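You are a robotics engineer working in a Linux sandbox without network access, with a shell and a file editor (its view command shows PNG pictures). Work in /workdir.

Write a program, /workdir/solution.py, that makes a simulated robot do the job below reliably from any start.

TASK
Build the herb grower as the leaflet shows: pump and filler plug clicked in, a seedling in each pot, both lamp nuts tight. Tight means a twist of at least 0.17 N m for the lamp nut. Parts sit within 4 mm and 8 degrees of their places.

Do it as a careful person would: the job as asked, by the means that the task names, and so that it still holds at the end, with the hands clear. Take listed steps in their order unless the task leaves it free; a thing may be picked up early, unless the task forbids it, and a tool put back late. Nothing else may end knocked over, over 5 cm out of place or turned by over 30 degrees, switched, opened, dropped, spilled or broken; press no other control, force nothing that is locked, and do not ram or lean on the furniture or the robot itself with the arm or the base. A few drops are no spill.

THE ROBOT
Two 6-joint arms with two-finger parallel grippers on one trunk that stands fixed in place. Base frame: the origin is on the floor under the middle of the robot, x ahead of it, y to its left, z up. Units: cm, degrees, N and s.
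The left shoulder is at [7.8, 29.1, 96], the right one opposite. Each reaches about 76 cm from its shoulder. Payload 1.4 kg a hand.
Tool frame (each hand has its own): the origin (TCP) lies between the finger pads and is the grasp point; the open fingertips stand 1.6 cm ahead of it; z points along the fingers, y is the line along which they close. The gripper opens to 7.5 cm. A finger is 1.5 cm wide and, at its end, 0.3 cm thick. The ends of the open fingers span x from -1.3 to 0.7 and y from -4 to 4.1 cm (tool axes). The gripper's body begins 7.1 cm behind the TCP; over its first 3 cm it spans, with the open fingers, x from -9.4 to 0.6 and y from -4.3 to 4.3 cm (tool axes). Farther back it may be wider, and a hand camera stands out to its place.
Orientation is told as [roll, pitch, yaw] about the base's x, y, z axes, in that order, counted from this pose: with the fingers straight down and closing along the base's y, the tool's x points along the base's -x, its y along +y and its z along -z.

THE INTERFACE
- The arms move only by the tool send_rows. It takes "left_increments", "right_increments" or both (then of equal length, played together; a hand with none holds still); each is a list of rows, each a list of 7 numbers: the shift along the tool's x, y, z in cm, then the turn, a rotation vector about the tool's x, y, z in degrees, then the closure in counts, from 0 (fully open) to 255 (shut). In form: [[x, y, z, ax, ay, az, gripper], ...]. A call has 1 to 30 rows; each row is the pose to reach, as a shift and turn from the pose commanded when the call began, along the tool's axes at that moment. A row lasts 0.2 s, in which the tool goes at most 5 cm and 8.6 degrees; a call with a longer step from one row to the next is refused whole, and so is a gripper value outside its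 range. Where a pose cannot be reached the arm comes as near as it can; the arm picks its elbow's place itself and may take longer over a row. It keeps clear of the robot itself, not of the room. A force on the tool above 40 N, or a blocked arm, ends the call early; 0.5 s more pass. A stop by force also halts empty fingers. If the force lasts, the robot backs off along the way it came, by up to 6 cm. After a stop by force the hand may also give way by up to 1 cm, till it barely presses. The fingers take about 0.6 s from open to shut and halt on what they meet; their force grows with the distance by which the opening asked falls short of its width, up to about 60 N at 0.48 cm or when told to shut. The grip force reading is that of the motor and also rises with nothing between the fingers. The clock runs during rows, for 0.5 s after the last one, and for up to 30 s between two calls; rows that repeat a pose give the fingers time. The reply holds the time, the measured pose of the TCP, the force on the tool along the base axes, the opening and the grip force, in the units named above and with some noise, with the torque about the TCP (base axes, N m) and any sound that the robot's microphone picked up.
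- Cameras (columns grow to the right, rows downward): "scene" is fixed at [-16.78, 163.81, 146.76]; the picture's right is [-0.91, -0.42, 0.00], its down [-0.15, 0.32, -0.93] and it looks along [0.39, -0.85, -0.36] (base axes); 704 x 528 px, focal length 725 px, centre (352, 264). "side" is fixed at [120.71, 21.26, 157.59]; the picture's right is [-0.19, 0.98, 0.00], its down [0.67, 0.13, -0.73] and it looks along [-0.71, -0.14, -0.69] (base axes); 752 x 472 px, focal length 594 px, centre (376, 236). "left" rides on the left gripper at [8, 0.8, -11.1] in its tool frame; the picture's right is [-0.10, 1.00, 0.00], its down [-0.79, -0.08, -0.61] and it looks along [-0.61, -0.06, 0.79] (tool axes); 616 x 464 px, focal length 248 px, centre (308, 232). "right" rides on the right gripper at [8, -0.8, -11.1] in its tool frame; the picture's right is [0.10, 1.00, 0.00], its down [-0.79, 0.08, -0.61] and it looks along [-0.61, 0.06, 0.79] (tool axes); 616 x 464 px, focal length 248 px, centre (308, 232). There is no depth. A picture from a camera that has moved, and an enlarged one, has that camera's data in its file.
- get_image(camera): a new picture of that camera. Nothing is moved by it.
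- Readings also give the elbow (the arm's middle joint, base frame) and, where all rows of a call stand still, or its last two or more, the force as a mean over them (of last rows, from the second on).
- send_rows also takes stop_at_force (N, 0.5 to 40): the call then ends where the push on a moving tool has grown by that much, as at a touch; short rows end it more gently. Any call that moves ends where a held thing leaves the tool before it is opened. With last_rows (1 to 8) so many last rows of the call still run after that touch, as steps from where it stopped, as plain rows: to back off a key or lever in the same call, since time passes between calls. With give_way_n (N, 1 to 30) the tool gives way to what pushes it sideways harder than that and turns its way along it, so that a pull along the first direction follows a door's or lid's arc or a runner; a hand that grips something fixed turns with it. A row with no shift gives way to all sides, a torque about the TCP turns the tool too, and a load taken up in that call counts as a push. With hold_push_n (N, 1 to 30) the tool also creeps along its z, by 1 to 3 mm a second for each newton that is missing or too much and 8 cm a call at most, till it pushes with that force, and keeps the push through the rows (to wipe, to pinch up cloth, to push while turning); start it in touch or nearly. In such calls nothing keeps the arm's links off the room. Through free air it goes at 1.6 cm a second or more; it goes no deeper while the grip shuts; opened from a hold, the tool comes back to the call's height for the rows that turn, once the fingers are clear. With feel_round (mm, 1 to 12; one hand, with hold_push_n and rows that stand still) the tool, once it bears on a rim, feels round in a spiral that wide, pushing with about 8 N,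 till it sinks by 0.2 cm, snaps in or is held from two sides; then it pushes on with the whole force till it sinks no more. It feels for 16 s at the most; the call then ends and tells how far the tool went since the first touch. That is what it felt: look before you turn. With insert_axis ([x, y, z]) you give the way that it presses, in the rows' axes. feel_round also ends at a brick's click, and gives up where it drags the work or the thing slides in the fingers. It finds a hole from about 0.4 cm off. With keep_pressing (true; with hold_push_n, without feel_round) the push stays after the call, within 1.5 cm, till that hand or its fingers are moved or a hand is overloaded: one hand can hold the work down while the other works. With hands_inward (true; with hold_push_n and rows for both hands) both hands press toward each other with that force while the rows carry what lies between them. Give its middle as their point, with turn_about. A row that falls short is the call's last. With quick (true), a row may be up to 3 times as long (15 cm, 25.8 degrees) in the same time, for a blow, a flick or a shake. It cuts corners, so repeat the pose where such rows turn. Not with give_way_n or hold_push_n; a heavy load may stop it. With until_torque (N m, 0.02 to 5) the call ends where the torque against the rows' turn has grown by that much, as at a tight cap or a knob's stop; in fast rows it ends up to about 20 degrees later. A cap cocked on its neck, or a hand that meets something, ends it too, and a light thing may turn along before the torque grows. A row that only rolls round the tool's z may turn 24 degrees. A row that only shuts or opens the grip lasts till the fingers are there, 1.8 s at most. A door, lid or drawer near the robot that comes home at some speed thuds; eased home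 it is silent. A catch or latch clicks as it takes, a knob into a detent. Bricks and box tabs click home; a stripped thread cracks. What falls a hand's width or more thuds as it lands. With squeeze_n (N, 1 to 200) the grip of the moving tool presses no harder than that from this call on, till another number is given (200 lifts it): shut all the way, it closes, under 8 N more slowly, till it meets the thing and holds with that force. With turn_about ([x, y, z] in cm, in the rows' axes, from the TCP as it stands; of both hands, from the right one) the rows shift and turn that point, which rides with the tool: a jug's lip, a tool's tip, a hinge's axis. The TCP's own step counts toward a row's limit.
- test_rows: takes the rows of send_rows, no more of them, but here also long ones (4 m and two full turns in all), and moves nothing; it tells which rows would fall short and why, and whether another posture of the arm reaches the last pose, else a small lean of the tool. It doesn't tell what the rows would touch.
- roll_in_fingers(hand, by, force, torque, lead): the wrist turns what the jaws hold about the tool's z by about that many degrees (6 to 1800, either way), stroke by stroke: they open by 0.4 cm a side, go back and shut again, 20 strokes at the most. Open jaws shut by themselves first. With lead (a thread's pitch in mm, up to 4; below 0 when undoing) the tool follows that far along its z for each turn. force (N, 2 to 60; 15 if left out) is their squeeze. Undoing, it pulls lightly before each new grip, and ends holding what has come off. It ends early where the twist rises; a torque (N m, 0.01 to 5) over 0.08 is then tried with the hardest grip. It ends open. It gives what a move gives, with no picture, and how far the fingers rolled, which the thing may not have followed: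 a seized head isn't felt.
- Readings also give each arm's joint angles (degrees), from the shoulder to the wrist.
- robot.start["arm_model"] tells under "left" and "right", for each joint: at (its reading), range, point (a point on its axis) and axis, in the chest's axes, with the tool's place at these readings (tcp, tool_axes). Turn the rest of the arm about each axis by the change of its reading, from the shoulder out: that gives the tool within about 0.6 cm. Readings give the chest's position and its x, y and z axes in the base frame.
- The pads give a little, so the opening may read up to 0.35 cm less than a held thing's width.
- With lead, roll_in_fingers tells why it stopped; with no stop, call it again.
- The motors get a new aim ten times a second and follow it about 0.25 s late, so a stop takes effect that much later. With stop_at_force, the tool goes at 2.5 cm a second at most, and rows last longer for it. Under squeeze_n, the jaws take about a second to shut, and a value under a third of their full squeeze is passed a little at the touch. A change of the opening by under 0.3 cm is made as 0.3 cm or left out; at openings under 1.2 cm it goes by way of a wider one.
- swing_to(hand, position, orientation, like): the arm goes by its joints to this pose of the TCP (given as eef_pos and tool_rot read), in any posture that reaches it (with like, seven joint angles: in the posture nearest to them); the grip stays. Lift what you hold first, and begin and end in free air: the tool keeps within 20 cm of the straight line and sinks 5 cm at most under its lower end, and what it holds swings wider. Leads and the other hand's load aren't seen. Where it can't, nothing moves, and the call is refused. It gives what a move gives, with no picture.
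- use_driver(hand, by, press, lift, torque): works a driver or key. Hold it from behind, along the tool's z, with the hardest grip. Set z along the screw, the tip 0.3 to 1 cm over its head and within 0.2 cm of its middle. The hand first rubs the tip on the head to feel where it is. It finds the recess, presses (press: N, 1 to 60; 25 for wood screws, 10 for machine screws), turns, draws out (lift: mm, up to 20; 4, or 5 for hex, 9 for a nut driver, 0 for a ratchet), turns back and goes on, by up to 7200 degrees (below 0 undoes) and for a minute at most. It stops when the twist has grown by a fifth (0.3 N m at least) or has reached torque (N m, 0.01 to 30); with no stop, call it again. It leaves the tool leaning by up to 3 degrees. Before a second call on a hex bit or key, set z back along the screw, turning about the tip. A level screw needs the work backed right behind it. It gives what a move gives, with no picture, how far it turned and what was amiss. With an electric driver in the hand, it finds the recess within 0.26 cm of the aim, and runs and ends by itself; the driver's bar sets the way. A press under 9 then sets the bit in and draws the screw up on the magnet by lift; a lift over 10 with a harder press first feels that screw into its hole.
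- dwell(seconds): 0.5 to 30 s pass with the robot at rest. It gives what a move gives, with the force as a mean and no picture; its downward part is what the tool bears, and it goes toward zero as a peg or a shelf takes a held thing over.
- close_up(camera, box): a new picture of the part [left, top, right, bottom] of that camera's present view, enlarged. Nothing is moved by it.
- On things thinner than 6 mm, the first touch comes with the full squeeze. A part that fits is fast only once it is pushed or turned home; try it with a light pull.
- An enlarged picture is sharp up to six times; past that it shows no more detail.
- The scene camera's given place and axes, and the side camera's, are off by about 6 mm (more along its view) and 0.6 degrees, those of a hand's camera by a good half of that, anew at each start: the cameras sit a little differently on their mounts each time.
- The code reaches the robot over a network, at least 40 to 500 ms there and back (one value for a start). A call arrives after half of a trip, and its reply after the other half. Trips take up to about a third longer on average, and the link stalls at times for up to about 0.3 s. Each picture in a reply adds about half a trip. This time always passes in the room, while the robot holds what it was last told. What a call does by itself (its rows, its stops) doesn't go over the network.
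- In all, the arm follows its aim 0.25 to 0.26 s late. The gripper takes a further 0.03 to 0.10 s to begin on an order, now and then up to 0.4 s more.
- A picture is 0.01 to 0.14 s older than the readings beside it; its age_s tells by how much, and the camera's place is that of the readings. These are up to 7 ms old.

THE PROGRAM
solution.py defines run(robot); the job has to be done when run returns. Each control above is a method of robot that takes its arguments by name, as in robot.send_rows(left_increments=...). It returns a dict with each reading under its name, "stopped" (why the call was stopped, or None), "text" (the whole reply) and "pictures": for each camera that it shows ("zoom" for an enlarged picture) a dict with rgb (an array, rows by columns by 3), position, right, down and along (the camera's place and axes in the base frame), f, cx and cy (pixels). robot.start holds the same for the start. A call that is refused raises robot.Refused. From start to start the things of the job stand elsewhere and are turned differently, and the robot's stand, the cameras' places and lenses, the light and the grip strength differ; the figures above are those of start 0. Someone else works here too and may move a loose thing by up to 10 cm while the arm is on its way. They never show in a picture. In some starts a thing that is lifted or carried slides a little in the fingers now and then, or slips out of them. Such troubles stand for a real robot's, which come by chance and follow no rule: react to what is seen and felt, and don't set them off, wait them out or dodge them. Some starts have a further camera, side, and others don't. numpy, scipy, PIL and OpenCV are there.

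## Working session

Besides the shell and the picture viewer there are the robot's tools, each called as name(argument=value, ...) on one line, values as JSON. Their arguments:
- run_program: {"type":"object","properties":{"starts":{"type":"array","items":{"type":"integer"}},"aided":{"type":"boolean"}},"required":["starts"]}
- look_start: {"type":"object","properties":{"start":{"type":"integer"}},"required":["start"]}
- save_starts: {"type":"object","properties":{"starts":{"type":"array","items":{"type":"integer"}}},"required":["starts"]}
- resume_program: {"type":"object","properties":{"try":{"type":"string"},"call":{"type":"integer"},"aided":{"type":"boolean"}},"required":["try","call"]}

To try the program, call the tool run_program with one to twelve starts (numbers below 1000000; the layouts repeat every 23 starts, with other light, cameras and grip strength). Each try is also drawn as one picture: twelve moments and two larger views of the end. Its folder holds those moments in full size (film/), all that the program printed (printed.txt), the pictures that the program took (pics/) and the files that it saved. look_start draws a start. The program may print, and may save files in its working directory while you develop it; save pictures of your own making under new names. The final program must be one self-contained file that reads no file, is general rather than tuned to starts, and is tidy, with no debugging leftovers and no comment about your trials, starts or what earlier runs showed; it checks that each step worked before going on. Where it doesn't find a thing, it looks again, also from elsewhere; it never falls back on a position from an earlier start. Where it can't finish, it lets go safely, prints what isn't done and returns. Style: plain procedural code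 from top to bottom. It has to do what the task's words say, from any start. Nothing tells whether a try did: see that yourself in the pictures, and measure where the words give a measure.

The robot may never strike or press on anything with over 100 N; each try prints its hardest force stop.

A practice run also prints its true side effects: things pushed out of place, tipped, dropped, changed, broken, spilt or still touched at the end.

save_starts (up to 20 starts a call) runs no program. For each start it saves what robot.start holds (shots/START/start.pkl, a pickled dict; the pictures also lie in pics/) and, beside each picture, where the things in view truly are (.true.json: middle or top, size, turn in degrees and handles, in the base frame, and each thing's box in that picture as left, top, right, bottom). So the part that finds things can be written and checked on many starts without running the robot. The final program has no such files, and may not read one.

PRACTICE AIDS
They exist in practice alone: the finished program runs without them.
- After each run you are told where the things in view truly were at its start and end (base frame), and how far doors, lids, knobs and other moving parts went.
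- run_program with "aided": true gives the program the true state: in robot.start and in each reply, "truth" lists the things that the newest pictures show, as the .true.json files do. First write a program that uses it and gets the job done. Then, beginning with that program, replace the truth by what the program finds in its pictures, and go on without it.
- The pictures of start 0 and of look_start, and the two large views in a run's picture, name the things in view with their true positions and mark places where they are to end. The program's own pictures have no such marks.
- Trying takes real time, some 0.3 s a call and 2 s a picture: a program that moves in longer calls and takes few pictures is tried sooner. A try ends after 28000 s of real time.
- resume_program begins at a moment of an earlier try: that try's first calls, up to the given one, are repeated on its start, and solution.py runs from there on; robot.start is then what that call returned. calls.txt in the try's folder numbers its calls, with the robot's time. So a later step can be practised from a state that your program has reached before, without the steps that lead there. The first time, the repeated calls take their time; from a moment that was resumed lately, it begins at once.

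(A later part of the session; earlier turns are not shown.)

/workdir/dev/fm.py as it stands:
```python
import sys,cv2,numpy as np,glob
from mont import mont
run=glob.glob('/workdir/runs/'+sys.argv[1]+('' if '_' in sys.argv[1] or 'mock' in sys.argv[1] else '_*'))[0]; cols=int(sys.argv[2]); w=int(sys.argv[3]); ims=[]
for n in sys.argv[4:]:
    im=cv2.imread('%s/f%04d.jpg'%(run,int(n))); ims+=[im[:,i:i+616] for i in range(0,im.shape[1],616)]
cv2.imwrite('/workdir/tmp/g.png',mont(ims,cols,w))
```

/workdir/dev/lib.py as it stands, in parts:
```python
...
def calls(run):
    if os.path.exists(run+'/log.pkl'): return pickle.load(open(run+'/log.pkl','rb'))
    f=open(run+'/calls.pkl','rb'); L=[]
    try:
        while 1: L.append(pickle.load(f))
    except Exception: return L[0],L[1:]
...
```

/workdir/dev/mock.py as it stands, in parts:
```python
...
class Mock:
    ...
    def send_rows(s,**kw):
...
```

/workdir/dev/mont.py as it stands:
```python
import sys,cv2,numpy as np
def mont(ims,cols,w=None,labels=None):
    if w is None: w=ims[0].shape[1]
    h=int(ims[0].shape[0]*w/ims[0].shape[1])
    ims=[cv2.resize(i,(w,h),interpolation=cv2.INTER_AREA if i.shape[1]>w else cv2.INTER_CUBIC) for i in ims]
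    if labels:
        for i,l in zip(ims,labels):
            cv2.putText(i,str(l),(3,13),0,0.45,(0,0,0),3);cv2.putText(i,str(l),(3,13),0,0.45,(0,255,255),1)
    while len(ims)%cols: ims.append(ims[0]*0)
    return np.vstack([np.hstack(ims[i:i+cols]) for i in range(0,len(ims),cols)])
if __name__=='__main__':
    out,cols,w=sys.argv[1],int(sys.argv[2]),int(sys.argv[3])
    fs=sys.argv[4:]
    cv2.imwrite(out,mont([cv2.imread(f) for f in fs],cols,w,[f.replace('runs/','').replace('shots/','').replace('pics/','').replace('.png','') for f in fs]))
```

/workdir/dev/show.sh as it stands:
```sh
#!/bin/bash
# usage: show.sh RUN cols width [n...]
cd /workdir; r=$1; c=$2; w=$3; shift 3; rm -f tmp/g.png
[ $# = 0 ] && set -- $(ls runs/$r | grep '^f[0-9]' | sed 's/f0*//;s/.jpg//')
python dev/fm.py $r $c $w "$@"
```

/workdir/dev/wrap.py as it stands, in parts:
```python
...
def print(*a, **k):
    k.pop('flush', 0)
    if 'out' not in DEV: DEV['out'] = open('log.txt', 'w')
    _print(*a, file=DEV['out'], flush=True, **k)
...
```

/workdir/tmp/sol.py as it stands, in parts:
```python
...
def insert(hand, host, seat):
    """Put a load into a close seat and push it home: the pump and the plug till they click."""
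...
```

```bash
cd /workdir && cat > solution.py <<'E'
def run(robot):
    def g(cs, sq):
        return robot.send_rows(left_increments=[[0,0,0,0,0,0,c] for c in cs], squeeze_n=sq)
    for c0, c, sq in ((91, 255, 1), (93, 255, 1), (60, 134, 10), (60, 134, 20), (91, 255, 1)):
      out = []
      for i in range(10):
        r0 = g([c0], 200); r = g([c], sq)
        out.append('%.2f>%.2f/%.1f(%.1f)%s' % (r0['left_grip_width'], r['left_grip_width'], r['left_grip_force'], r['time']-r0['time'], '!' if r['stopped'] else ''))
        g([60 + i % 10], 200)
      print(c0, c, sq, *out)
E
for s in 3 6 9; do echo "=== $s"; grep -nE "TROUBLE|take |STOP|END|draw|pulled" runs/038_start$s/log.txt | cut -c1-220 | tail -32; done
```

```text
=== 3
225:[265 444s] take seedling left 22.11 [ 42.45 -20.92  77.2 ] tilt 0 tool [ 0.37 -0.43 -0.82] rest False
230:    STOP stopped in row 1 (left hand): the held thing left the tool; the commanded pose is now the measured one
244:[287 479s] take seedling right 21.14 [ 45.45 -37.44  78.11] tilt 0 tool [ 0.35  0.54 -0.77] rest False
263:[309 516s] take seedling right 20.42 [ 53.24 -47.75  77.21] tilt 0 tool [ 0.4  -0.3  -0.87] rest False
268:    STOP stopped in row 1 (right hand): the held thing left the tool; the commanded pose is now the measured one
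281:[329 549s] take seedling right 19.96 [ 55.85 -41.22  77.21] tilt 0 tool [ 0.39 -0.16 -0.91] rest False
306:[349 578s] take post right 48.51 [ 65.62 -27.51  76.25] tilt 90 tool [ 0.57  0.   -0.82] rest [ 42.44 -51.01  74.54]
319:[365 610s] take post right 29.16 [ 50.12 -47.17  74.54] tilt 89 tool [ 0.09  0.05 -1.  ] rest False
369:[451 752s] TROUBLE the post doesn't go into its seat
414:[531 884s] TROUBLE the post doesn't go into its seat
426:[544 906s] take post right 28.75 [ 54.44 -47.14  74.54] tilt 90 tool [ 0.14  0.11 -0.98] rest False
454:[574 960s] take post right 53.12 [ 65.63 -34.    76.26] tilt 90 tool [ 0.64 -0.   -0.77] rest [46.96 13.22 75.44]
466:[589 996s] take post left 26.53 [48.99 21.2  75.43] tilt 90 tool [-0.11 -0.41 -0.9 ] rest False
485:   draw 73.8 right [ 74.25 -19.98  76.51  71.65 -19.99  76.51] [ 0.56  0.32 -0.77] [ 0.   -0.   -4.94] [  8.  82.  33.  27.  14. 107.]
490:[623 1062s] pulled [-0.22  0.11 -0.42  0.12  2.81  0.1 ] [ 1.8 -1.2  2.9]
492:[626 1065s] TROUBLE the bar can't be drawn nearer
493:Trouble with the bar: the bar can't be drawn nearer
494:[626 1065s] TROUBLE the bar can't be drawn nearer
495:Trouble with the bar: the bar can't be drawn nearer
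496:[626 1065s] TROUBLE the bar can't be drawn nearer
497:Trouble with the bar: the bar can't be drawn nearer
498:[626 1065s] TROUBLE the bar can't be drawn nearer
499:Trouble with the bar: the bar can't be drawn nearer
500:[626 1065s] TROUBLE the bar can't be drawn nearer
501:Trouble with the bar: the bar can't be drawn nearer
502:[626 1065s] TROUBLE the bar can't be drawn nearer
503:Trouble with the bar: the bar can't be drawn nearer
504:[626 1065s] TROUBLE the bar can't be drawn nearer
505:Trouble with the bar: the bar can't be drawn nearer
506:[626 1065s] TROUBLE the bar can't be drawn nearer
507:Trouble with the bar: the bar can't be drawn nearer
509:[627 1098s] END 2
=== 6
60:[75 126s] take pump left 53.46 [51.56 55.4  75.35] tilt 92 tool [-0.02  0.03 -1.  ] rest [49.99 25.77 76.34]
79:[93 188s] take pump left 38.52 [47.57 26.33 76.26] tilt 91 tool [ 0.76 -0.21 -0.62] rest [43.71  5.29 74.85]
90:[108 216s] take pump left 19.5 [43.67  5.42 77.09] tilt 0 tool [ 0.42 -0.05 -0.91] rest False
114:    STOP stopped in row 5 (left hand): the force on the tool passed its limit at 40 N (the readings are from after the stop); the commanded pose is now the measured one
116:[148 290s] TROUBLE stopped in row 5 (left hand): the force on the tool passed its limit at 40 N (the readings are from after the stop); the commanded pose is now the measured one
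150:[172 330s] TROUBLE the pump doesn't sit on its seat
161:[180 341s] take pump left 23.6 [50.5   2.4  77.09] tilt 0 tool [ 0.25 -0.08 -0.97] rest False
216:[216 407s] TROUBLE the pump doesn't sit on its seat
236:[224 418s] take pump left 22.37 [50.34  2.22 77.09] tilt 0 tool [ 0.26 -0.03 -0.97] rest False
288:[258 486s] TROUBLE the pump doesn't sit on its seat
296:[266 496s] take pump left 23.66 [49.78  2.21 77.09] tilt 0 tool [ 0.26 -0.02 -0.97] rest False
372:[317 592s] TROUBLE the pump doesn't sit on its seat
397:[325 602s] take pump left 40.16 [49.31  2.07 77.09] tilt 0 tool [ 0.17 -0.   -0.98] rest [50.4  26.67 74.85]
400:[327 618s] TROUBLE the pump lies otherwise than it seemed to
403:[328 621s] TROUBLE no way was found to get the pump to its seat
419:[336 635s] take pump left 40.26 [49.31  2.02 77.09] tilt 0 tool [ 0.17 -0.   -0.98] rest [50.3  24.61 74.85]
422:[338 644s] TROUBLE the pump lies otherwise than it seemed to
427:[340 651s] END 8
=== 9
70:[91 207s] take pump left 17.91 [42.4  44.23 77.11] tilt 0 tool [ 0.01  0.09 -1.  ] rest False
93:[118 262s] take deck left 24.93 [64.52 44.42 76.4 ] tilt 0 tool [ 0.43  0.25 -0.87] rest False
113:[143 306s] take plug left 18.52 [44.22 49.72 75.78] tilt 0 tool [ 0. -0. -1.] rest False
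134:[168 355s] take pot left 18.17 [39.7  15.95 77.02] tilt 0 tool [-0.07  0.06 -1.  ] rest False
149:[184 394s] take pot left 18.06 [38.67 62.69 76.12] tilt 0 tool [ 0.1   0.14 -0.98] rest False
167:[204 439s] take pot left 18.48 [54.04 47.95 77.01] tilt 0 tool [-0. -0. -1.] rest False
185:[224 482s] take pot left 19.21 [34.75 27.04 75.79] tilt 74 tool [ 0.42 -0.01 -0.91] rest False
201:[241 515s] take seedling left 20.09 [ 39.15 -19.48  78.23] tilt 0 tool [ 0.16 -0.47 -0.87] rest False
218:[260 556s] take seedling left 23.17 [ 38.09 -30.37  77.34] tilt 0 tool [ 0.21 -0.79 -0.57] rest False
224:    STOP stopped in row 1 (left hand): the held thing left the tool; the commanded pose is now the measured one
236:[279 597s] take seedling right 20.93 [ 51.48 -29.76  77.34] tilt 0 tool [ 0.54  0.35 -0.77] rest False
255:[301 643s] take seedling right 20.54 [ 54.63 -22.79  78.24] tilt 0 tool [ 0.34  0.37 -0.87] rest False
281:[322 679s] take post right 49.66 [ 60.55 -18.98  76.39] tilt 90 tool [ 0.71 -0.   -0.71] rest [40.61 22.6  75.57]
299:[343 729s] take post left 23.45 [43.48 30.64 75.57] tilt 90 tool [-0.16 -0.47 -0.87] rest False
324:[368 778s] take post right 43.63 [ 60.56 -12.52  76.38] tilt 90 tool [ 0.5  -0.   -0.87] rest [ 38.82 -36.74  74.67]
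338:[386 824s] take post right 25.45 [ 45.74 -31.73  74.67] tilt 89 tool [-0.14 -0.09 -0.99] rest False
356:   draw 31.6 right [69.52 -5.77 76.3  61.92 -5.76 76.3 ] [ 0.32  0.76 -0.56] [  0.    -0.   -17.29] [ 14.  79.  45.  14.  41. 103.]
360:[415 885s] pulled [-0.62  0.2  -1.12 -0.51  4.81  0.72] [ 3.5  0.3 -0.5]
362:   draw 37.0 right [66.99 -5.24 76.46 62.42 -4.79 76.46] [ 0.23  0.71 -0.66] [-0.    0.   -9.88] [ 16.  78.  40.  30.  38. 104.]
367:    STOP stopped in row 3 (right hand): the held thing left the tool; the commanded pose is now the measured one
368:[425 905s] TROUBLE stopped in row 3 (right hand): the held thing left the tool; the commanded pose is now the measured one
370:   draw 37.0 right [66.95 -5.37 76.5  62.37 -4.91 76.45] [ 0.23  0.71 -0.66] [ 0.1  -0.01 -9.88] [ 16.  77.  41.  29.  38. 104.]
376:[434 925s] pulled [-0.33  0.16 -0.42 -0.56  2.33  0.41] [-1.5 -2.3  2.3]
378:[437 928s] take bar right 42.99 [63.66 10.59 75.64] tilt 0 tool [ 0.18  0.75 -0.64] rest False
416:[485 1014s] TROUBLE the bar doesn't sit on its seat
437:[520 1103s] TROUBLE the bar can't be found
450:[557 1224s] TROUBLE the bar can't be found
469:[585 1322s] TROUBLE the bar can't be found
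484:[616 1433s] TROUBLE the bar can't be found
500:[649 1542s] TROUBLE the bar can't be found
514:[685 1656s] TROUBLE the bar can't be found
517:[686 1675s] END 2
```

resume_program(try="038_start2", call=195)

```text
start 2: the program ran to its end; ended at 582 s after 150 calls; force stops 0; side effects: none; picture: runs/047_start2/film.png
truly, at the start (base frame, cm): grower tank middle [52.0, 7.5, 77.9], turned -90.0 degrees; pot deck middle [64.5, 34.5, 76.4], turned -90.0 degrees; grow pot middle [53.4, 56.2, 76.1], turned -54.0 degrees; seedling plug middle [36.3, -25.8, 77.3], turned 5.0 degrees; grow pot middle [53.4, 36.1, 77.0], turned -131.0 degrees; seedling plug middle [56.6, -43.6, 77.3], turned -40.0 degrees; grow pot middle [42.6, 13.3, 77.0], turned -62.0 degrees; seedling plug middle [40.9, -39.6, 75.5], turned 135.0 degrees; grow pot middle [40.3, 29.7, 77.0], turned 133.0 degrees; seedling plug middle [50.8, -44.8, 77.3], turned -175.0 degrees; lamp post middle [60.6, -22.5, 76.4], turned -90.0 degrees; lamp post middle [60.6, -29.0, 76.4], turned -90.0 degrees; lamp bar middle [66.8, 0.0, 75.7], turned -90.0 degrees; water pump middle [44.5, 52.2, 75.3], turned 72.0 degrees; filler plug middle [44.2, 40.3, 75.8], turned -68.0 degrees; lamp nut middle [49.7, -29.0, 75.5], turned -50.0 degrees
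truly, at the end (base frame, cm): grower tank middle [52.0, 7.5, 77.9], turned -90.0 degrees; pot deck middle [51.9, 7.4, 81.7], turned -90.0 degrees; grow pot middle [53.4, 56.2, 76.1], turned -54.0 degrees; seedling plug middle [36.3, -25.8, 77.3], turned 5.0 degrees; grow pot middle [53.4, 36.1, 77.0], turned -131.0 degrees; seedling plug middle [56.6, -43.6, 77.3], turned -40.0 degrees; grow pot middle [42.6, 13.3, 77.0], turned -62.0 degrees; seedling plug middle [40.9, -39.6, 75.5], turned 135.0 degrees; grow pot middle [40.2, 29.6, 77.0], turned 136.0 degrees; seedling plug middle [50.8, -44.8, 77.3], turned -175.0 degrees; lamp post middle [60.6, -22.5, 76.4], turned -90.0 degrees; lamp post middle [60.6, -29.0, 76.4], turned -90.0 degrees; lamp bar middle [66.8, 0.0, 75.7], turned -90.0 degrees; water pump middle [52.0, 7.5, 77.9], turned -30.0 degrees; filler plug middle [51.9, 7.4, 83.6], turned 41.0 degrees; lamp nut middle [49.7, -29.0, 75.5], turned -50.0 degrees
91 255 1 4.87>4.40/21.5(1.8) 4.84>4.46/1.8(1.1) 4.87>4.43/5.0(1.9) 4.84>4.43/5.6(1.9) 4.80>4.46/1.5(1.2) 4.84>4.43/5.7(1.8) 4.84>4.43/5.2(1.9) 4.80>4.43/1.0(1.1) 4.84>4.43/5.5(2.0) 4.80>4.43/2.1(1.1)
93 255 1 4.74>4.43/5.8(1.7) 4.71>4.43/1.0(1.2) 4.74>4.43/6.1(1.6) 4.71>4.37/19.6(1.4) 4.80>4.43/5.5(1.9) 4.71>4.43/5.3(1.7) 4.71>4.43/1.1(1.2) 4.74>4.43/5.7(1.9) 4.71>4.43/1.1(1.1) 4.74>4.40/5.5(1.8)
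60 134 10 5.80>4.40/11.4(2.7) 5.70>4.40/11.2(1.8) 5.70>4.40/10.4(2.1) 5.70>4.40/10.5(1.8) 5.70>4.40/11.2(2.0) 5.58>4.37/11.6(2.2) 5.58>4.37/11.7(2.3) 5.58>4.37/11.3(2.4) 5.77>4.40/6.6(2.0) 5.80>4.37/11.6(2.5)
60 134 20 5.77>4.37/15.9(1.9) 5.77>4.37/16.2(2.0) 5.67>4.37/16.8(1.9) 5.67>4.37/16.2(1.8) 5.67>4.37/16.5(1.9) 5.67>4.37/16.2(1.9) 5.55>4.37/16.8(1.8) 5.55>4.37/16.1(1.7) 5.55>4.37/16.6(1.7) 5.77>4.37/17.0(1.9)
91 255 1 4.87>4.37/20.9(1.2) 4.77>4.40/5.7(1.9) 4.80>4.37/21.7(1.2) 4.77>4.40/5.4(1.9) 4.80>4.40/5.9(1.8) 4.80>4.37/21.6(1.2) 4.77>4.40/5.6(1.9) 4.80>4.37/5.6(2.2) 4.80>4.40/1.1(1.1) 4.80>4.37/21.8(1.2)
```

```bash
cd /workdir && sed -n '319,345p;426,452p' runs/038_start3/log.txt | cut -c1-210; sed -n '378,418p' runs/038_start9/log.txt | cut -c1-210
```

```text
[365 610s] take post right 29.16 [ 50.12 -47.17  74.54] tilt 89 tool [ 0.09  0.05 -1.  ] rest False
[367 613s]   refit post n179 m0.95 w0.61 err [ 0.02 -0.13 -0.17] tilt 89.6/90 |
[368 614s]    home [-0.15  0.03 -0.52 -0.03  0.36  0.05] [ 1.5 -0.3  1.4]
[369 615s]    home [ 0.12 -0.09  0.24 -0.12 -0.09 -0.01] [ 0.5 -0.1 -0.2]
[370 616s]    home [-0.05 -0.04 -0.05 -0.01  0.35  0.01] [-5.1  1.   0.5]
[371 617s]    fingers 1.3 51.3 [-3.82  1.16  0.61]
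[372 618s]    fingers 1.3 51.7 [-1.99  0.71  0.33]
[373 620s] kept holding post
[376 627s]   slip? held 0.74 best 0.81 (0.41321096536508956, 1.0978472633113312)
[376 627s]   refit post n244 m0.88 w0.53 err [ 0.69 -0.18 -0.39] tilt 1.7/1 | tank n135 m0.80 w0.64 err [ 0.05  0.05 -0.03] tilt 0.1/0 |
[379 628s]   slip? held 0.82 best 0.00 (0.09538327192973278, 0.29828716578737025)
[379 628s]   refit post n244 m0.89 w0.50 err [ 0.5  -0.03 -0.26] tilt 1.1/1 | tank n139 m0.76 w0.61 err [ 0.03  0.13 -0.01] tilt 0.1/0 |
[383 632s]   slip? held 0.76 best 0.77 (0.20319096831353803, 1.0624511330044053)
[383 632s]   refit post n280 m0.80 w0.41 err [ 0.62 -0.18 -0.36] tilt 1.0/1 | tank n100 m0.88 w0.68 err [0.   0.08 0.02] tilt 0.1/0 |
[385 637s]  peck [0. 0.] touch [-0.11 -0.03 -0.34] landed [ 0.02  0.24 -0.48] [0.2 1.2 1.9]
[387 641s]  peck [-0.04 -0.03] touch [-0.08 -0.11 -0.37] landed [-0.11  0.25 -0.53] [-3.7 -4.6  3.4]
[389 645s]  peck [0.01 0.07] touch [ 0.08  0.16 -0.27] landed [ 0.13  0.3  -0.53] [0.1 0.3 2.9]
[391 649s]  peck [ 0.05 -0.07] touch [0.2  0.06 0.01] landed [ 0.16  0.11 -0.52] [-0.9 -1.3  2.8]
[394 652s]   slip? held 0.78 best 0.74 (0.22045125846787106, 0.2103601249796773)
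[394 652s]   refit post n278 m0.82 w0.48 err [ 0.55 -0.01 -0.27] tilt 0.7/0 | tank n100 m0.84 w0.67 err [-0.06  0.14  0.03] tilt 0.1/0 |
[396 656s]  peck [-0.  0.] touch [-0.08 -0.07 -0.27] landed [-0.02  0.18 -0.41] [-0.9 -3.7  1.9]
[398 660s]  peck [0.09 0.06] touch [-0.01  0.02 -0.24] landed [ 0.2   0.34 -0.43] [0.4 1.  2.6]
[400 664s]  peck [-0.03 -0.12] touch [-0.08 -0.03 -0.27] landed [ 0.06  0.23 -0.43] [-2.7 -4.8  3.6]
[402 668s]  peck [-0.06  0.12] touch [ 0.    0.13 -0.26] landed [ 0.16  0.37 -0.33] [1.9 4.6 1.1]
[405 671s]   slip? held 0.79 best 0.78 (0.1912427483058675, 1.062945191154998)
[405 671s]   refit post n282 m0.83 w0.43 err [ 0.53 -0.08 -0.53] tilt 0.4/1 | tank n97 m0.84 w0.66 err [-0.05  0.09  0.05] tilt 0.1/0 |
[407 676s]  peck [ 0. -0.] touch [ 0.03  0.02 -0.26] landed [ 0.07  0.15 -0.61] [-2.  -2.5  3.4]
[544 906s] take post right 28.75 [ 54.44 -47.14  74.54] tilt 90 tool [ 0.14  0.11 -0.98] rest False
[546 917s]   refit post n199 m0.96 w0.58 err [ 0.04 -0.16 -0.17] tilt 89.9/90 |
[547 918s]    home [-0.06  0.11 -0.31  0.31  0.37  0.08] [-0.4  0.1 -0.8]
[548 919s]    home [-0.06  0.03 -0.11  0.31  0.23 -0.03] [-0.5  0.   0. ]
[549 920s]    home [ 0.09 -0.08  0.08 -0.1  -0.38 -0.08] [-1.7  1.2  1.8]
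[550 921s]    fingers 1.31 51.3 [-1.42  0.88  0.8 ]
[551 922s]    fingers 1.31 51.6 [-1.19  0.63  0.14]
[552 924s] kept holding post
[556 933s]   slip? held 0.76 best 0.78 (0.4125148050179223, 0.2806455954641199)
[556 933s]   refit post n243 m0.85 w0.69 err [ 0.39 -0.17 -0.19] tilt 1.1/1 | tank n105 m0.72 w0.64 err [-0.05  0.11  0.15] tilt 0.1/0 |
[560 937s]   slip? held 0.75 best 0.78 (0.36097406674805504, 0.4713279144992967)
[560 937s]   refit post n279 m0.86 w0.54 err [ 0.32 -0.16 -0.16] tilt 1.3/1 | tank n85 m0.83 w0.69 err [-0.04  0.09  0.14] tilt 0.1/0 |
[562 942s]  peck [0. 0.] touch [ 0.02 -0.01 -0.12] landed [ 0.18  0.39 -0.31] [0.4 0.5 2.9]
[564 946s]  peck [-0.04 -0.03] touch [-0.01  0.07 -0.16] landed [ 0.06  0.36 -0.3 ] [2.1 3.7 3.9]
[566 950s]  peck [0.01 0.07] touch [-0.08  0.27 -0.1 ] landed [ 0.06  0.44 -0.38] [-4.3 -5.2  2. ]
[568 954s]  peck [ 0.05 -0.07] touch [ 0.13 -0.21  0.07] landed [ 0.04 -0.03 -1.16] [ 1.  -0.1  0.4]
[570 957s]  pressed 7 [ 0.02 -0.08  0.46 -0.05 -0.22 -0.32] [-3.8 -6.2  0.4] False
[571 958s]    fingers 2.1 0.0 [ 1.14  1.43 -0.16]
[574 960s]   refit post n263 m0.84 w0.76 err [ 0.07  0.2  -0.03] tilt 1.5/0 | tank n152 m0.82 w0.66 err [-0.09  0.17  0.14] tilt 0.1/0 |
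[574 960s] seat post [ 0.21  0.02 -0.12] [ 0.65  1.31 -0.33]
[574 960s] kept STEP post
[574 960s] site [ 43.27 -28.52  75.02] 20.72 20.72
[574 960s] site [ 60.96 -47.1   74.45] 23.86 23.86
   plan post 53.1 94 
      r 0 [ 57.05 -34.    76.26] tilt 90 th 130 c5.7 [-5. 50. 90.  1.  3.  4.] 
      r 18 [46.96 13.22 75.44] tilt 90 th 130 c9.0 [45. 73. 43. 28. 19. 24.] 
      l 18 [46.96 13.22 75.44] tilt 90 th 65 c2.4 [  8.  65.  62.  63. -23.  65.] 
[437 928s] take bar right 42.99 [63.66 10.59 75.64] tilt 0 tool [ 0.18  0.75 -0.64] rest False
[439 932s]   refit bar n495 m1.00 w0.96 err [-0.08 -0.03 -0.06] tilt 0.2/0 |
[440 934s]    home [-0.84  0.39 -0.77 -0.22  0.83  0.64] [-1.7 -0.9  1.6]
[441 935s]    home [-0.16  0.46  0.75  0.33 -0.9   0.47] [ 1.8  0.1 -1.4]
[442 936s]    home [-0.18  0.25  0.12  0.22 -0.5   0.24] [-2.3 -1.   1. ]
[443 938s]    home [ 0.57 -0.58  0.26 -0.05 -0.05 -0.6 ] [ 4.7  1.6 -1.7]
[444 939s]    home [-0.03 -0.14 -0.84 -0.29  0.59 -0.29] [ 0.2 -1.1 -0.6]
[445 940s]    home [ 0.3  -0.19  0.04 -0.02 -0.05 -0.35] [-1.3 -1.2  0.6]
[446 941s]    home [-0.05 -0.17 -0.36 -0.06  0.51 -0.24] [ 2.3  1.3 -1.9]
[447 943s]    fingers 3.72 52.8 [ 0.22 -0.09  0.17]
[448 944s]    fingers 3.72 52.5 [0.77 0.06 0.19]
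[449 946s] kept holding bar
[452 951s]   slip? held 0.92 best 0.00 (0.0, 6.830189170012755e-06)
[452 951s]   refit bar n948 m0.93 w0.99 err [-0.07  0.05 -0.02] tilt 6.6/7 | tank n177 m0.78 w0.78 err [ 0.06 -0.03  0.06] tilt 0.1/0 |
[455 957s]   slip? held 0.93 best 0.00 (0.3752331313957389, 0.8673711750908036)
[455 957s]   refit bar n545 m0.62 w0.31 err [-0.23  0.55  0.22] tilt 5.3/7 | post n76 m0.21 w0.16 err [-23.02  13.79  10.67] tilt 0.1/87 |
[457 961s]   slip? held 0.95 best 0.00 (0.12254354835964698, 2.4474095846202717)
[457 961s]   refit bar n556 m0.99 w0.91 err [-0.04  0.28  0.1 ] tilt 9.3/10 | post n50 m0.16 w0.13 err [-22.79  13.81  10.66] tilt 0.1/87 |
[459 965s]   slip? held 0.96 best 0.00 (0.22797757689080433, 0.9723614518241743)
[459 965s]   refit bar n546 m0.66 w0.26 err [-0.12  0.43  0.24] tilt 9.6/10 | post n84 m0.11 w0.15 err [-22.95  13.81  10.66] tilt 0.1/87 |
[461 971s]  peck [0. 0.] touch [-0.08  0.11 -1.45] landed [-0.32  0.19 -2.25] [-5.5 -2.1 -1. ]
[461 971s] kept first stud
[465 975s]   slip? held 0.97 best 0.00 (0.08831637901414569, 1.318337329815154)
[465 975s]   refit bar n542 m0.54 w0.12 err [-0.2   0.51  0.14] tilt 9.7/9 | post n162 m0.78 w0.47 err [ 0.04 -0.1   0.  ] tilt 0.1/0 |
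[468 980s]   slip? held 0.67 best 0.97 (0.528199962143938, 0.6124086453687417)
[468 980s]   refit bar n616 m1.00 w0.99 err [-0.05 -0.03 -0.09] tilt 8.7/9 | post n170 m0.81 w0.50 err [-0.02 -0.01 -0.01] tilt 0.1/0 |
[471 984s]   slip? held 0.98 best 0.00 (0.038349740634647, 0.049286833214751295)
[471 984s]   refit bar n629 m1.00 w0.99 err [ 0.04 -0.01 -0.14] tilt 8.7/9 | post n172 m0.76 w0.48 err [-0.01 -0.03 -0.02] tilt 0.1/1 |
[473 991s]  peck [0. 0.] touch [-0.11 -0.06 -0.77] landed [-0.06 -0.36 -2.49] [-5.6 -2.5 -0.1]
[474 993s] down [ 0.13 -0.3   0.46  0.15 -0.3  -0.31] [-2.7 -1.8 -1.5]
[476 996s]    fingers 4.62 0.2 [-0.4  -0.49 -0.62]
[479 997s]   refit bar n951 m0.20 w0.18 err [ 0.19 -0.44  3.59] tilt 1.4/16 | tank n195 m0.79 w0.75 err [ 0.07 -0.    0.03] tilt 0.1/0 |
[479 997s] seat bar [-0.56  0.08 -0.27] [ 0.1  -1.48 -0.37]
[482 1008s]   refit bar n1487 m0.20 w0.15 err [ 0.15 -0.44  3.52] tilt 1.6/16 | tank n328 m0.81 w0.81 err [ 0.05 -0.    0.06] tilt 0.1/0 |
[482 1008s] seat bar [-0.57  0.1  -0.36] [-0.27 -1.69 -0.36]
[483 1013s] resync (0.8573074143254152, 0.589891216526131)
[485 1014s]   refit bar n1972 m0.18 w0.16 err [ 0.12 -0.42  3.62] tilt 1.3/16 | tank n424 m0.85 w0.84 err [0.03 0.02 0.08] tilt 0.1/0 |
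[485 1014s] seat bar [-0.56  0.11 -0.28] [-0.33 -1.31 -0.37]
[485 1014s] TROUBLE the bar doesn't sit on its seat
Trouble with the bar: the bar doesn't sit on its seat
[486 1021s] resync (0.8059097473204629, 1.2731267689040666)
```

```bash
cd /workdir && sed -n '338,377p' runs/038_start9/log.txt | cut -c1-210; ls runs/038_start9/f04[0-3]*.jpg;  dev/show.sh 038_start9 4 420 $(ls runs/038_start9/f04[0-3]*.jpg | sed 's/.*f0//;s/.jpg//')
```

```text
[386 824s] take post right 25.45 [ 45.74 -31.73  74.67] tilt 89 tool [-0.14 -0.09 -0.99] rest False
[388 828s]   refit post n196 m0.93 w0.56 err [-0.07  0.03 -0.03] tilt 89.5/90 |
[389 830s]    home [-0.05  0.11 -0.48 -0.12  0.35 -0.05] [ 0.7  0.4 -0.2]
[390 832s]    home [ 0.07  0.03  0.06 -0.07  0.02 -0.14] [-0.1 -0.3 -0.3]
[391 833s]    home [-0.02  0.05 -0.03 -0.14  0.21 -0.14] [-4.9  0.   1.1]
[392 834s]    fingers 1.3 57.1 [-2.5  -0.36  0.29]
[393 836s]    fingers 1.3 56.9 [-1.42 -0.22  0.22]
[394 838s] kept holding post
[397 844s]   slip? held 0.82 best 0.00 (0.0, 0.0)
[397 844s]   refit post n215 m0.83 w0.39 err [-0.01  0.09 -0.14] tilt 1.0/1 | tank n64 m0.88 w0.58 err [ 0.03 -0.03  0.04] tilt 0.1/0 |
[401 850s]   slip? held 0.80 best 0.00 (0.12191456302814645, 0.38333854368202885)
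[401 850s]   refit post n239 m0.86 w0.52 err [ 0.04 -0.   -0.1 ] tilt 0.7/1 | tank n77 m0.49 w0.48 err [ 0.07 -0.14  0.04] tilt 0.1/0 |
[403 856s]  peck [0. 0.] touch [0.02 0.2  0.08] landed [-0.    0.04 -1.44] [ 1.7  0.7 -0.7]
[405 860s]  pressed 7 [ 0.11 -0.02  0.24  0.11 -0.09 -0.13] [-3.1  0.2  2. ] False
[406 862s]    fingers 2.11 0.0 [ 1.5   0.13 -0.45]
[409 864s]   refit post n206 m0.84 w0.82 err [-0.06 -0.02 -0.01] tilt 0.2/0 | tank n74 m0.48 w0.47 err [-0.01 -0.06  0.03] tilt 0.1/0 |
[409 864s] seat post [ 0.03  0.11 -0.04] [-0.13  0.12 -0.22]
[409 864s] kept STEP bar
   draw 31.6 right [69.52 -5.77 76.3  61.92 -5.76 76.3 ] [ 0.32  0.76 -0.56] [  0.    -0.   -17.29] [ 14.  79.  45.  14.  41. 103.]
[411 877s]   refit bar n583 m0.89 w0.82 err [-0.01 -0.07 -0.04] tilt 0.7/0 |
[412 880s]    home [ 0.02 -0.41 -0.59 -0.18  0.49 -0.62] [-3.2 -0.1  0.9]
[413 881s]    home [-0.11 -0.05 -0.29 -0.18  0.52 -0.24] [-7.4 -0.2  1.6]
[415 885s] pulled [-0.62  0.2  -1.12 -0.51  4.81  0.72] [ 3.5  0.3 -0.5]
[418 889s]   refit bar n408 m0.81 w0.82 err [ 0.01  0.02 -0.04] tilt 0.0/0 |
   draw 37.0 right [66.99 -5.24 76.46 62.42 -4.79 76.46] [ 0.23  0.71 -0.66] [-0.    0.   -9.88] [ 16.  78.  40.  30.  38. 104.]
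[420 898s]   refit bar n655 m0.85 w0.75 err [-0.03 -0.11 -0.04] tilt 0.6/0 |
[421 900s]    home [-0.19 -0.07 -0.55 -0.39  0.5  -0.15] [-0.9  0.1  0.2]
[422 901s]    home [-0.08 -0.16 -0.73 -0.26  0.54 -0.16] [0.3 0.6 1.1]
[423 902s]    home [-0.1  -0.13 -0.66 -0.39  0.61 -0.23] [ 0.2 -0.2  1. ]
    STOP stopped in row 3 (right hand): the held thing left the tool; the commanded pose is now the measured one
[425 905s] TROUBLE stopped in row 3 (right hand): the held thing left the tool; the commanded pose is now the measured one
Trouble with the bar: stopped in row 3 (right hand): the held thing left the tool; the commanded pose is now the measured one
   draw 37.0 right [66.95 -5.37 76.5  62.37 -4.91 76.45] [ 0.23  0.71 -0.66] [ 0.1  -0.01 -9.88] [ 16.  77.  41.  29.  38. 104.]
[427 915s] resync (0.7939182693867202, 0.7297436528670329)
[429 916s]   refit bar n663 m0.87 w0.78 err [ 0.02 -0.17 -0.04] tilt 0.8/0 |
[430 919s]    home [ 0.09 -0.11 -0.22  0.1  -0.05 -0.33] [-2.9 -0.3  0.3]
[431 920s]    home [-0.08 -0.11 -0.61 -0.07  0.35 -0.1 ] [ 0.6 -0.5  1.1]
[432 921s]    home [-0.05 -0.19 -0.29 -0.07  0.45 -0.12] [0.2 1.3 0.9]
[434 925s] pulled [-0.33  0.16 -0.42 -0.56  2.33  0.41] [-1.5 -2.3  2.3]
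[437 928s]   refit bar n382 m0.89 w0.75 err [ 0.06 -0.11 -0.06] tilt 0.6/0 |
runs/038_start9/f0401.jpg
runs/038_start9/f0409.jpg
runs/038_start9/f0411.jpg
runs/038_start9/f0418.jpg
runs/038_start9/f0420.jpg
runs/038_start9/f0429.jpg
runs/038_start9/f0437.jpg
runs/038_start9/f0439.jpg
```

View /workdir/tmp/g.png

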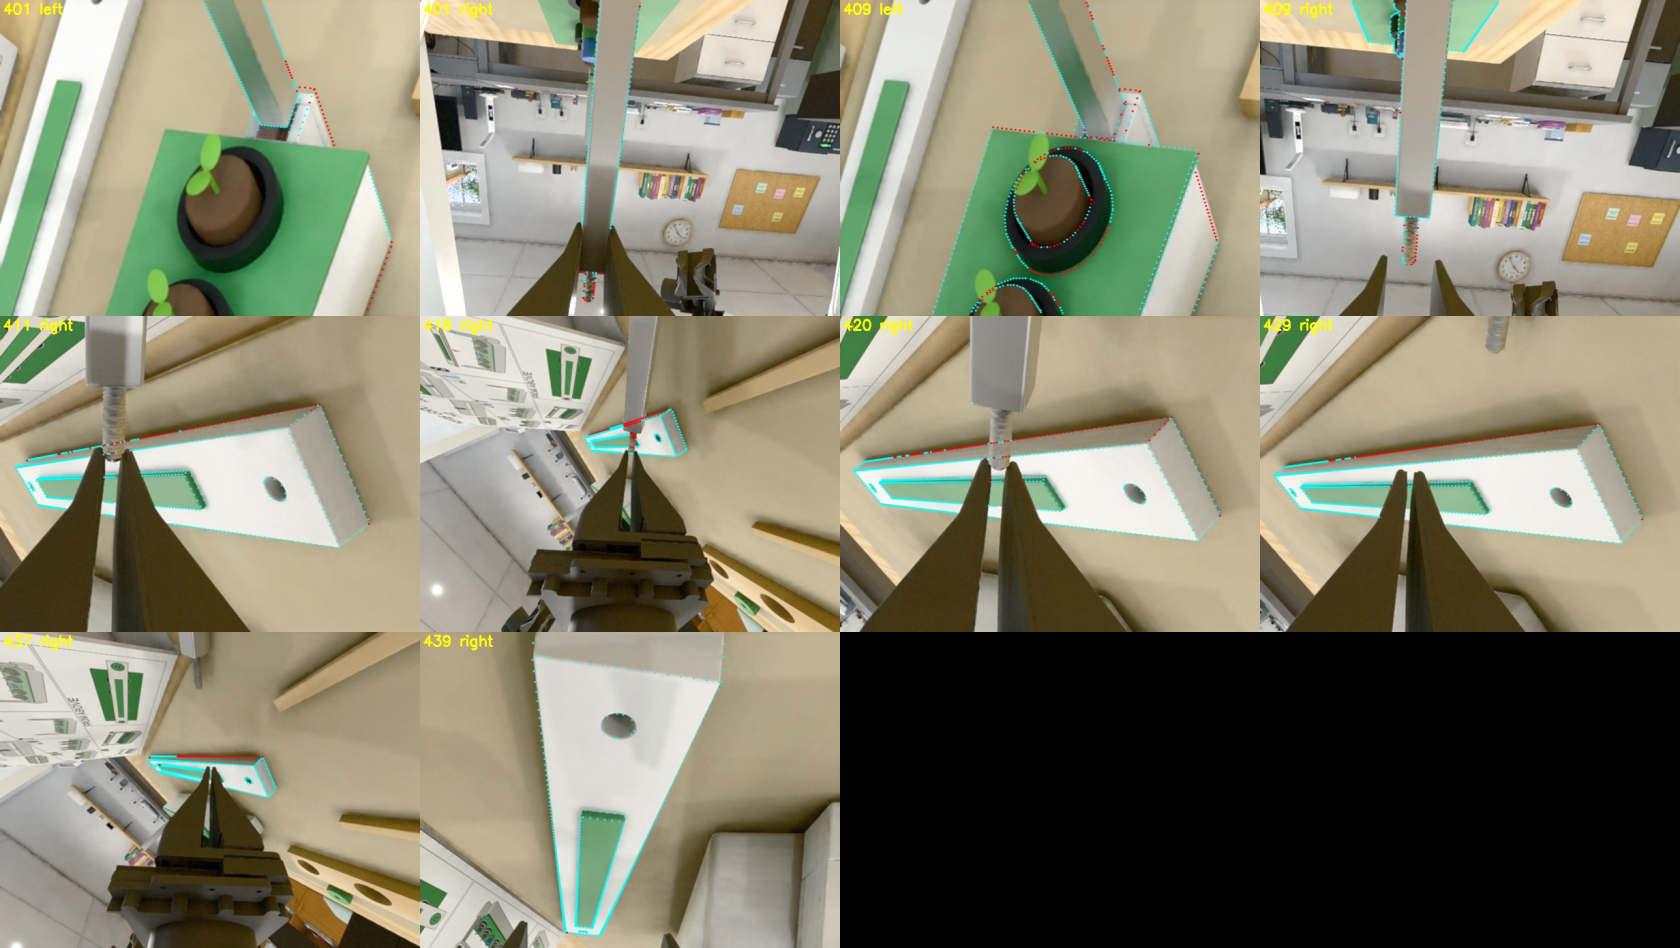

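```bash
cd /workdir && sed -n '38,118p' runs/038_start6/log.txt | grep -v home | cut -c1-210; python - <<'E'
import sys; sys.path.insert(0,'dev')
from lib import *
for run in sorted(glob.glob('runs/038*')):
    s,L=calls(run); last={}
    for n,(name,kw,r) in enumerate([('',{},s)]+L):
        for t in r.get('truth') or []:
            if t['name'] in ('grower tank','pot deck','lamp bar'):
                k=t['name']; c=np.r_[t['centre'],t['yaw']]
                if k in last and np.linalg.norm(c[:2]-last[k][1][:2])>0.8 and abs(c[2]-last[k][1][2])<0.3 and c[2]<78.5: print(run,k,last[k][0],'->',n,last[k][1],c)
                last[k]=(n,c)
E
```

```text
   plug m0.95 w0.96 1 err [ 0.02 -0.03 -0.04] tilt 0.0/0 
   nut m0.97 w0.95 1 err [ 9.86 24.71  0.86] tilt 0.0/0 
   nut m0.92 w0.97 1 err [ 0.08 -0.03 -0.05] tilt 0.0/0 
   pot m0.95 w0.88 1 err [-0.02 -0.03 -0.  ] tilt 0.0/0 
   pot m1.00 w0.96 1 err [ 0.04 -0.01  0.  ] tilt 0.0/0 
   pot m0.99 w0.96 1 err [ 0.02 -0.01 -0.  ] tilt 0.0/0 
   pot m1.00 w0.96 1 err [ 0.01 -0.05  0.  ] tilt 0.0/0 
   pump m0.93 w0.96 1 err [-0.04  0.    0.05] tilt 92.0/92 
   seedling m0.94 w0.88 1 err [ 0.06 -0.03 -0.  ] tilt 0.0/0 
   seedling m0.89 w0.72 1 err [ 0.05 -0.01  0.  ] tilt 0.0/0 
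   seedling m0.88 w0.92 1 err [ 0.1  -0.04  0.01] tilt 0.0/0 
   seedling m0.95 w0.76 1 err [ 0.04 -0.02 -0.  ] tilt 0.0/0 
   post m0.80 w0.74 1 err [ 0.08  0.03 -0.05] tilt 90.0/90 
   post m0.76 w0.73 1 err [ 0.07  0.01 -0.06] tilt 90.0/90
[75 126s] kept STEP pump
   plan pump 53.5 152 
      l 0 [50.4  57.32 75.43] tilt 92 th -90 c3.4 [33. 72. 39. 68.  2. 88.] 
      l 35 [49.99 25.77 76.34] tilt 91 th -90 c1.3 [ -6.  51.  78.  48.  -0. -11.] 
      l 35 [49.99 25.77 76.34] tilt 91 th -45 c2.4 [ -1.  30. 135. -32. -11. -10.] 
      l 26 [45.72 46.63 74.85] tilt 0 th -45 c3.3 [ 42.  70.  62.  69. -41.  60.] 
      l 26 [45.72 46.63 74.85] tilt 0 th 20 c1.7 [ 25.  47.  85.  50. -20. -95.] 
      l 1 [51.94  2.36 75.66] tilt 0 th 20 c5.3 [-31.  60.  58.  42.  -4. -12.]
[75 126s] take pump left 53.46 [51.56 55.4  75.35] tilt 92 tool [-0.02  0.03 -1.  ] rest [49.99 25.77 76.34]
[78 165s]   refit pump n259 m0.87 w0.78 err [ 0.28 -0.4   0.05] tilt 91.8/92 |
[83 172s]    fingers 2.59 45.5 [-1.62 -0.48 -0.06]
[84 172s]    fingers 2.59 46.2 [-0.52  0.08  0.33]
[87 181s]   slip? held 0.86 best 0.00 (0.0, 0.0)
[87 181s]   refit pump n117 m0.96 w0.78 err [ 0.12 -0.01 -0.18] tilt 91.1/92 |
[91 186s]    fingers 4.3 0.0 [-0.22 -0.01  0.3 ]
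[93 188s]   refit pump n259 m0.91 w0.79 err [-0.13  0.03  0.06] tilt 91.9/92 |
   plan pump 38.5 128 
      l 0 [49.73 25.73 76.33] tilt 91 th -40 c2.6 [ -1.  31. 140. -42. -11.  -9.] 
      l 39 [43.71  5.29 74.85] tilt 0 th -40 c4.0 [-52.  54.  90.  35.  40. -90.] 
      l 39 [43.71  5.29 74.85] tilt 0 th 20 c2.7 [-34.  43.  94.  26.   9.  26.] 
      l 1 [51.94  2.36 75.66] tilt 0 th 20 c5.3 [-31.  60.  58.  42.  -4. -12.]
[93 188s] take pump left 38.52 [47.57 26.33 76.26] tilt 91 tool [ 0.76 -0.21 -0.62] rest [43.71  5.29 74.85]
[95 194s]   refit pump n252 m0.98 w0.94 err [-0.16  0.02  0.06] tilt 91.8/92 |
[98 199s]    fingers 2.55 43.6 [0.46 0.01 0.29]
[99 200s]    fingers 2.56 43.8 [ 0.15 -0.17  0.44]
[103 210s]   slip? held 0.91 best 0.00 (0.0, 0.0)
[103 210s]   refit pump n157 m0.99 w0.67 err [-0.03 -0.03  0.06] tilt 1.2/2 |
[106 214s]    fingers 4.26 0.1 [-0.86  1.66  0.93]
[108 216s]   refit pump n248 m0.98 w0.66 err [ 0.07  0.12 -0.01] tilt 0.5/0 |
[108 216s] take pump left 19.5 [43.67  5.42 77.09] tilt 0 tool [ 0.42 -0.05 -0.91] rest False
[110 224s]   refit pump n267 m0.98 w0.87 err [ 0.13 -0.02 -0.01] tilt 0.6/0 |
[114 229s]    fingers 2.59 42.9 [-1.22  0.56  0.49]
[115 230s]    fingers 2.59 42.8 [-0.61  0.66  0.22]
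[116 232s] kept holding pump
[119 236s]   slip? held 0.76 best 0.74 (0.08728461206145427, 1.8727165328139315)
[119 236s]   refit pump n175 m0.92 w0.88 err [ 0.1  0.  -0.1] tilt 0.7/1 | tank n730 m0.21 w0.12 err [-5.8  -0.58  0.  ] tilt 0.0/0 |
[123 241s]   slip? held 0.77 best 0.77 (0.18983113428356585, 1.9567879355509867)
[123 241s]   refit pump n172 m0.95 w0.94 err [ 0.11  0.06 -0.16] tilt 4.8/5 | tank n744 m0.19 w0.12 err [-5.72 -0.54  0.02] tilt 0.0/0 |
[125 247s]  peck [0.33 0.38] touch [ 1.27 -0.64  4.53] landed [ 1.2  -0.71  4.46] [-6.3  1.4 13.3]
[127 251s]  peck [0. 0.] touch [ 1.06 -0.47  4.51] landed [ 1.02 -0.54  4.46] [-5.3  1.9 11.9]
[129 255s]  peck [-0.04 -0.03] touch [0.48 0.06 4.49] landed [0.5  0.12 4.46] [-0.3 -0.5 11.6]
[131 259s]  peck [0.01 0.07] touch [0.   0.26 4.42] landed [0.1  0.45 4.39] [-0.3 -0.6 12. ]
[133 263s]  peck [ 0.05 -0.07] touch [-0.41  0.59  4.39] landed [-0.41  0.64  4.34] [-4.9  3.  14.4]
[136 266s]   slip? held 0.76 best 0.80 (0.054179198869448233, 3.2346200355915293)
[136 266s]   refit pump n110 m0.90 w0.86 err [ 0.09  0.02 -0.12] tilt 3.1/3 | tank n391 m0.13 w0.01 err [-5.94 -0.6   0.02] tilt 0.0/0 |
[138 271s]  peck [0.33 0.38] touch [-1.14  0.63  1.27] landed [-1.59  0.9   0.03] [-0.2 -0.1  4.1]
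[140 275s]  peck [-0.  0.] touch [-1.37  0.6   1.04] landed [-1.38  0.62  1.02] [-6.3  3.   7.5]
[142 279s]  peck [0.09 0.06] touch [-1.44  0.67  1.1 ] landed [-1.35  0.74  1.13] [-3.   1.7  9.9]
[144 284s]  peck [-0.03 -0.12] touch [-1.38  0.6   1.24] landed [-1.39  0.58  1.24] [-5.4  3.2 13.6]
[146 288s]  peck [-0.06  0.12] touch [-0.71  0.21  1.6 ] landed [-0.75  0.17  1.51] [-13.6   7.2  11.6]
    STOP stopped in row 5 (left hand): the force on the tool passed its limit at 40 N (the readings are from after the stop); the commanded pose is now the measured one
    #147 stops so far: 1, the hardest at 40 N
[148 290s] TROUBLE stopped in row 5 (left hand): the force on the tool passed its limit at 40 N (the readings are from after the stop); the commanded pose is now the measured one
Trouble with the pump: stopped in row 5 (left hand): the force on the tool passed its limit at 40 N (the readings are from after the stop); the commanded pose is now the measured one
    #150 stops so far: 1, the hardest at 40 N
runs/038_start0 lamp bar 441 -> 442 [ 66.8   5.   75.7 -90. ] [  63.2    5.4   75.7 -103. ]
runs/038_start1 pot deck 141 -> 142 [ 64.5  34.5  76.5 -90. ] [ 63.5  34.1  76.4 -90. ]
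runs/038_start10 lamp bar 407 -> 408 [ 66.8   5.   75.7 -90. ] [  63.4    5.3   75.7 -102. ]
runs/038_start3 lamp bar 621 -> 622 [ 71.8  -5.   75.7 -90. ] [ 70.9  -5.1  75.7 -93. ]
runs/038_start6 grower tank 65 -> 66 [ 51.9   2.3  77.9 -89. ] [ 57.3   3.5  77.9 -86. ]
runs/038_start6 grower tank 146 -> 147 [ 58.    3.3  77.9 -85. ] [ 58.8   3.   77.9 -84. ]
runs/038_start8 lamp bar 443 -> 444 [ 66.8  10.   75.7 -90. ] [ 64.4  10.2  75.7 -99. ]
runs/038_start8 lamp bar 453 -> 454 [ 64.5  10.3  75.7 -99. ] [  63.2   10.5   75.7 -103. ]
runs/038_start9 lamp bar 413 -> 414 [ 66.8  10.   75.7 -90. ] [ 65.2  10.1  75.7 -96. ]
runs/038_start9 lamp bar 432 -> 433 [ 65.4  10.5  75.7 -96. ] [  63.7   10.7   75.7 -102. ]
```

```bash
cd /workdir && dev/show.sh 038_start3 3 600 376 383 394
```

```text
(no output)
```

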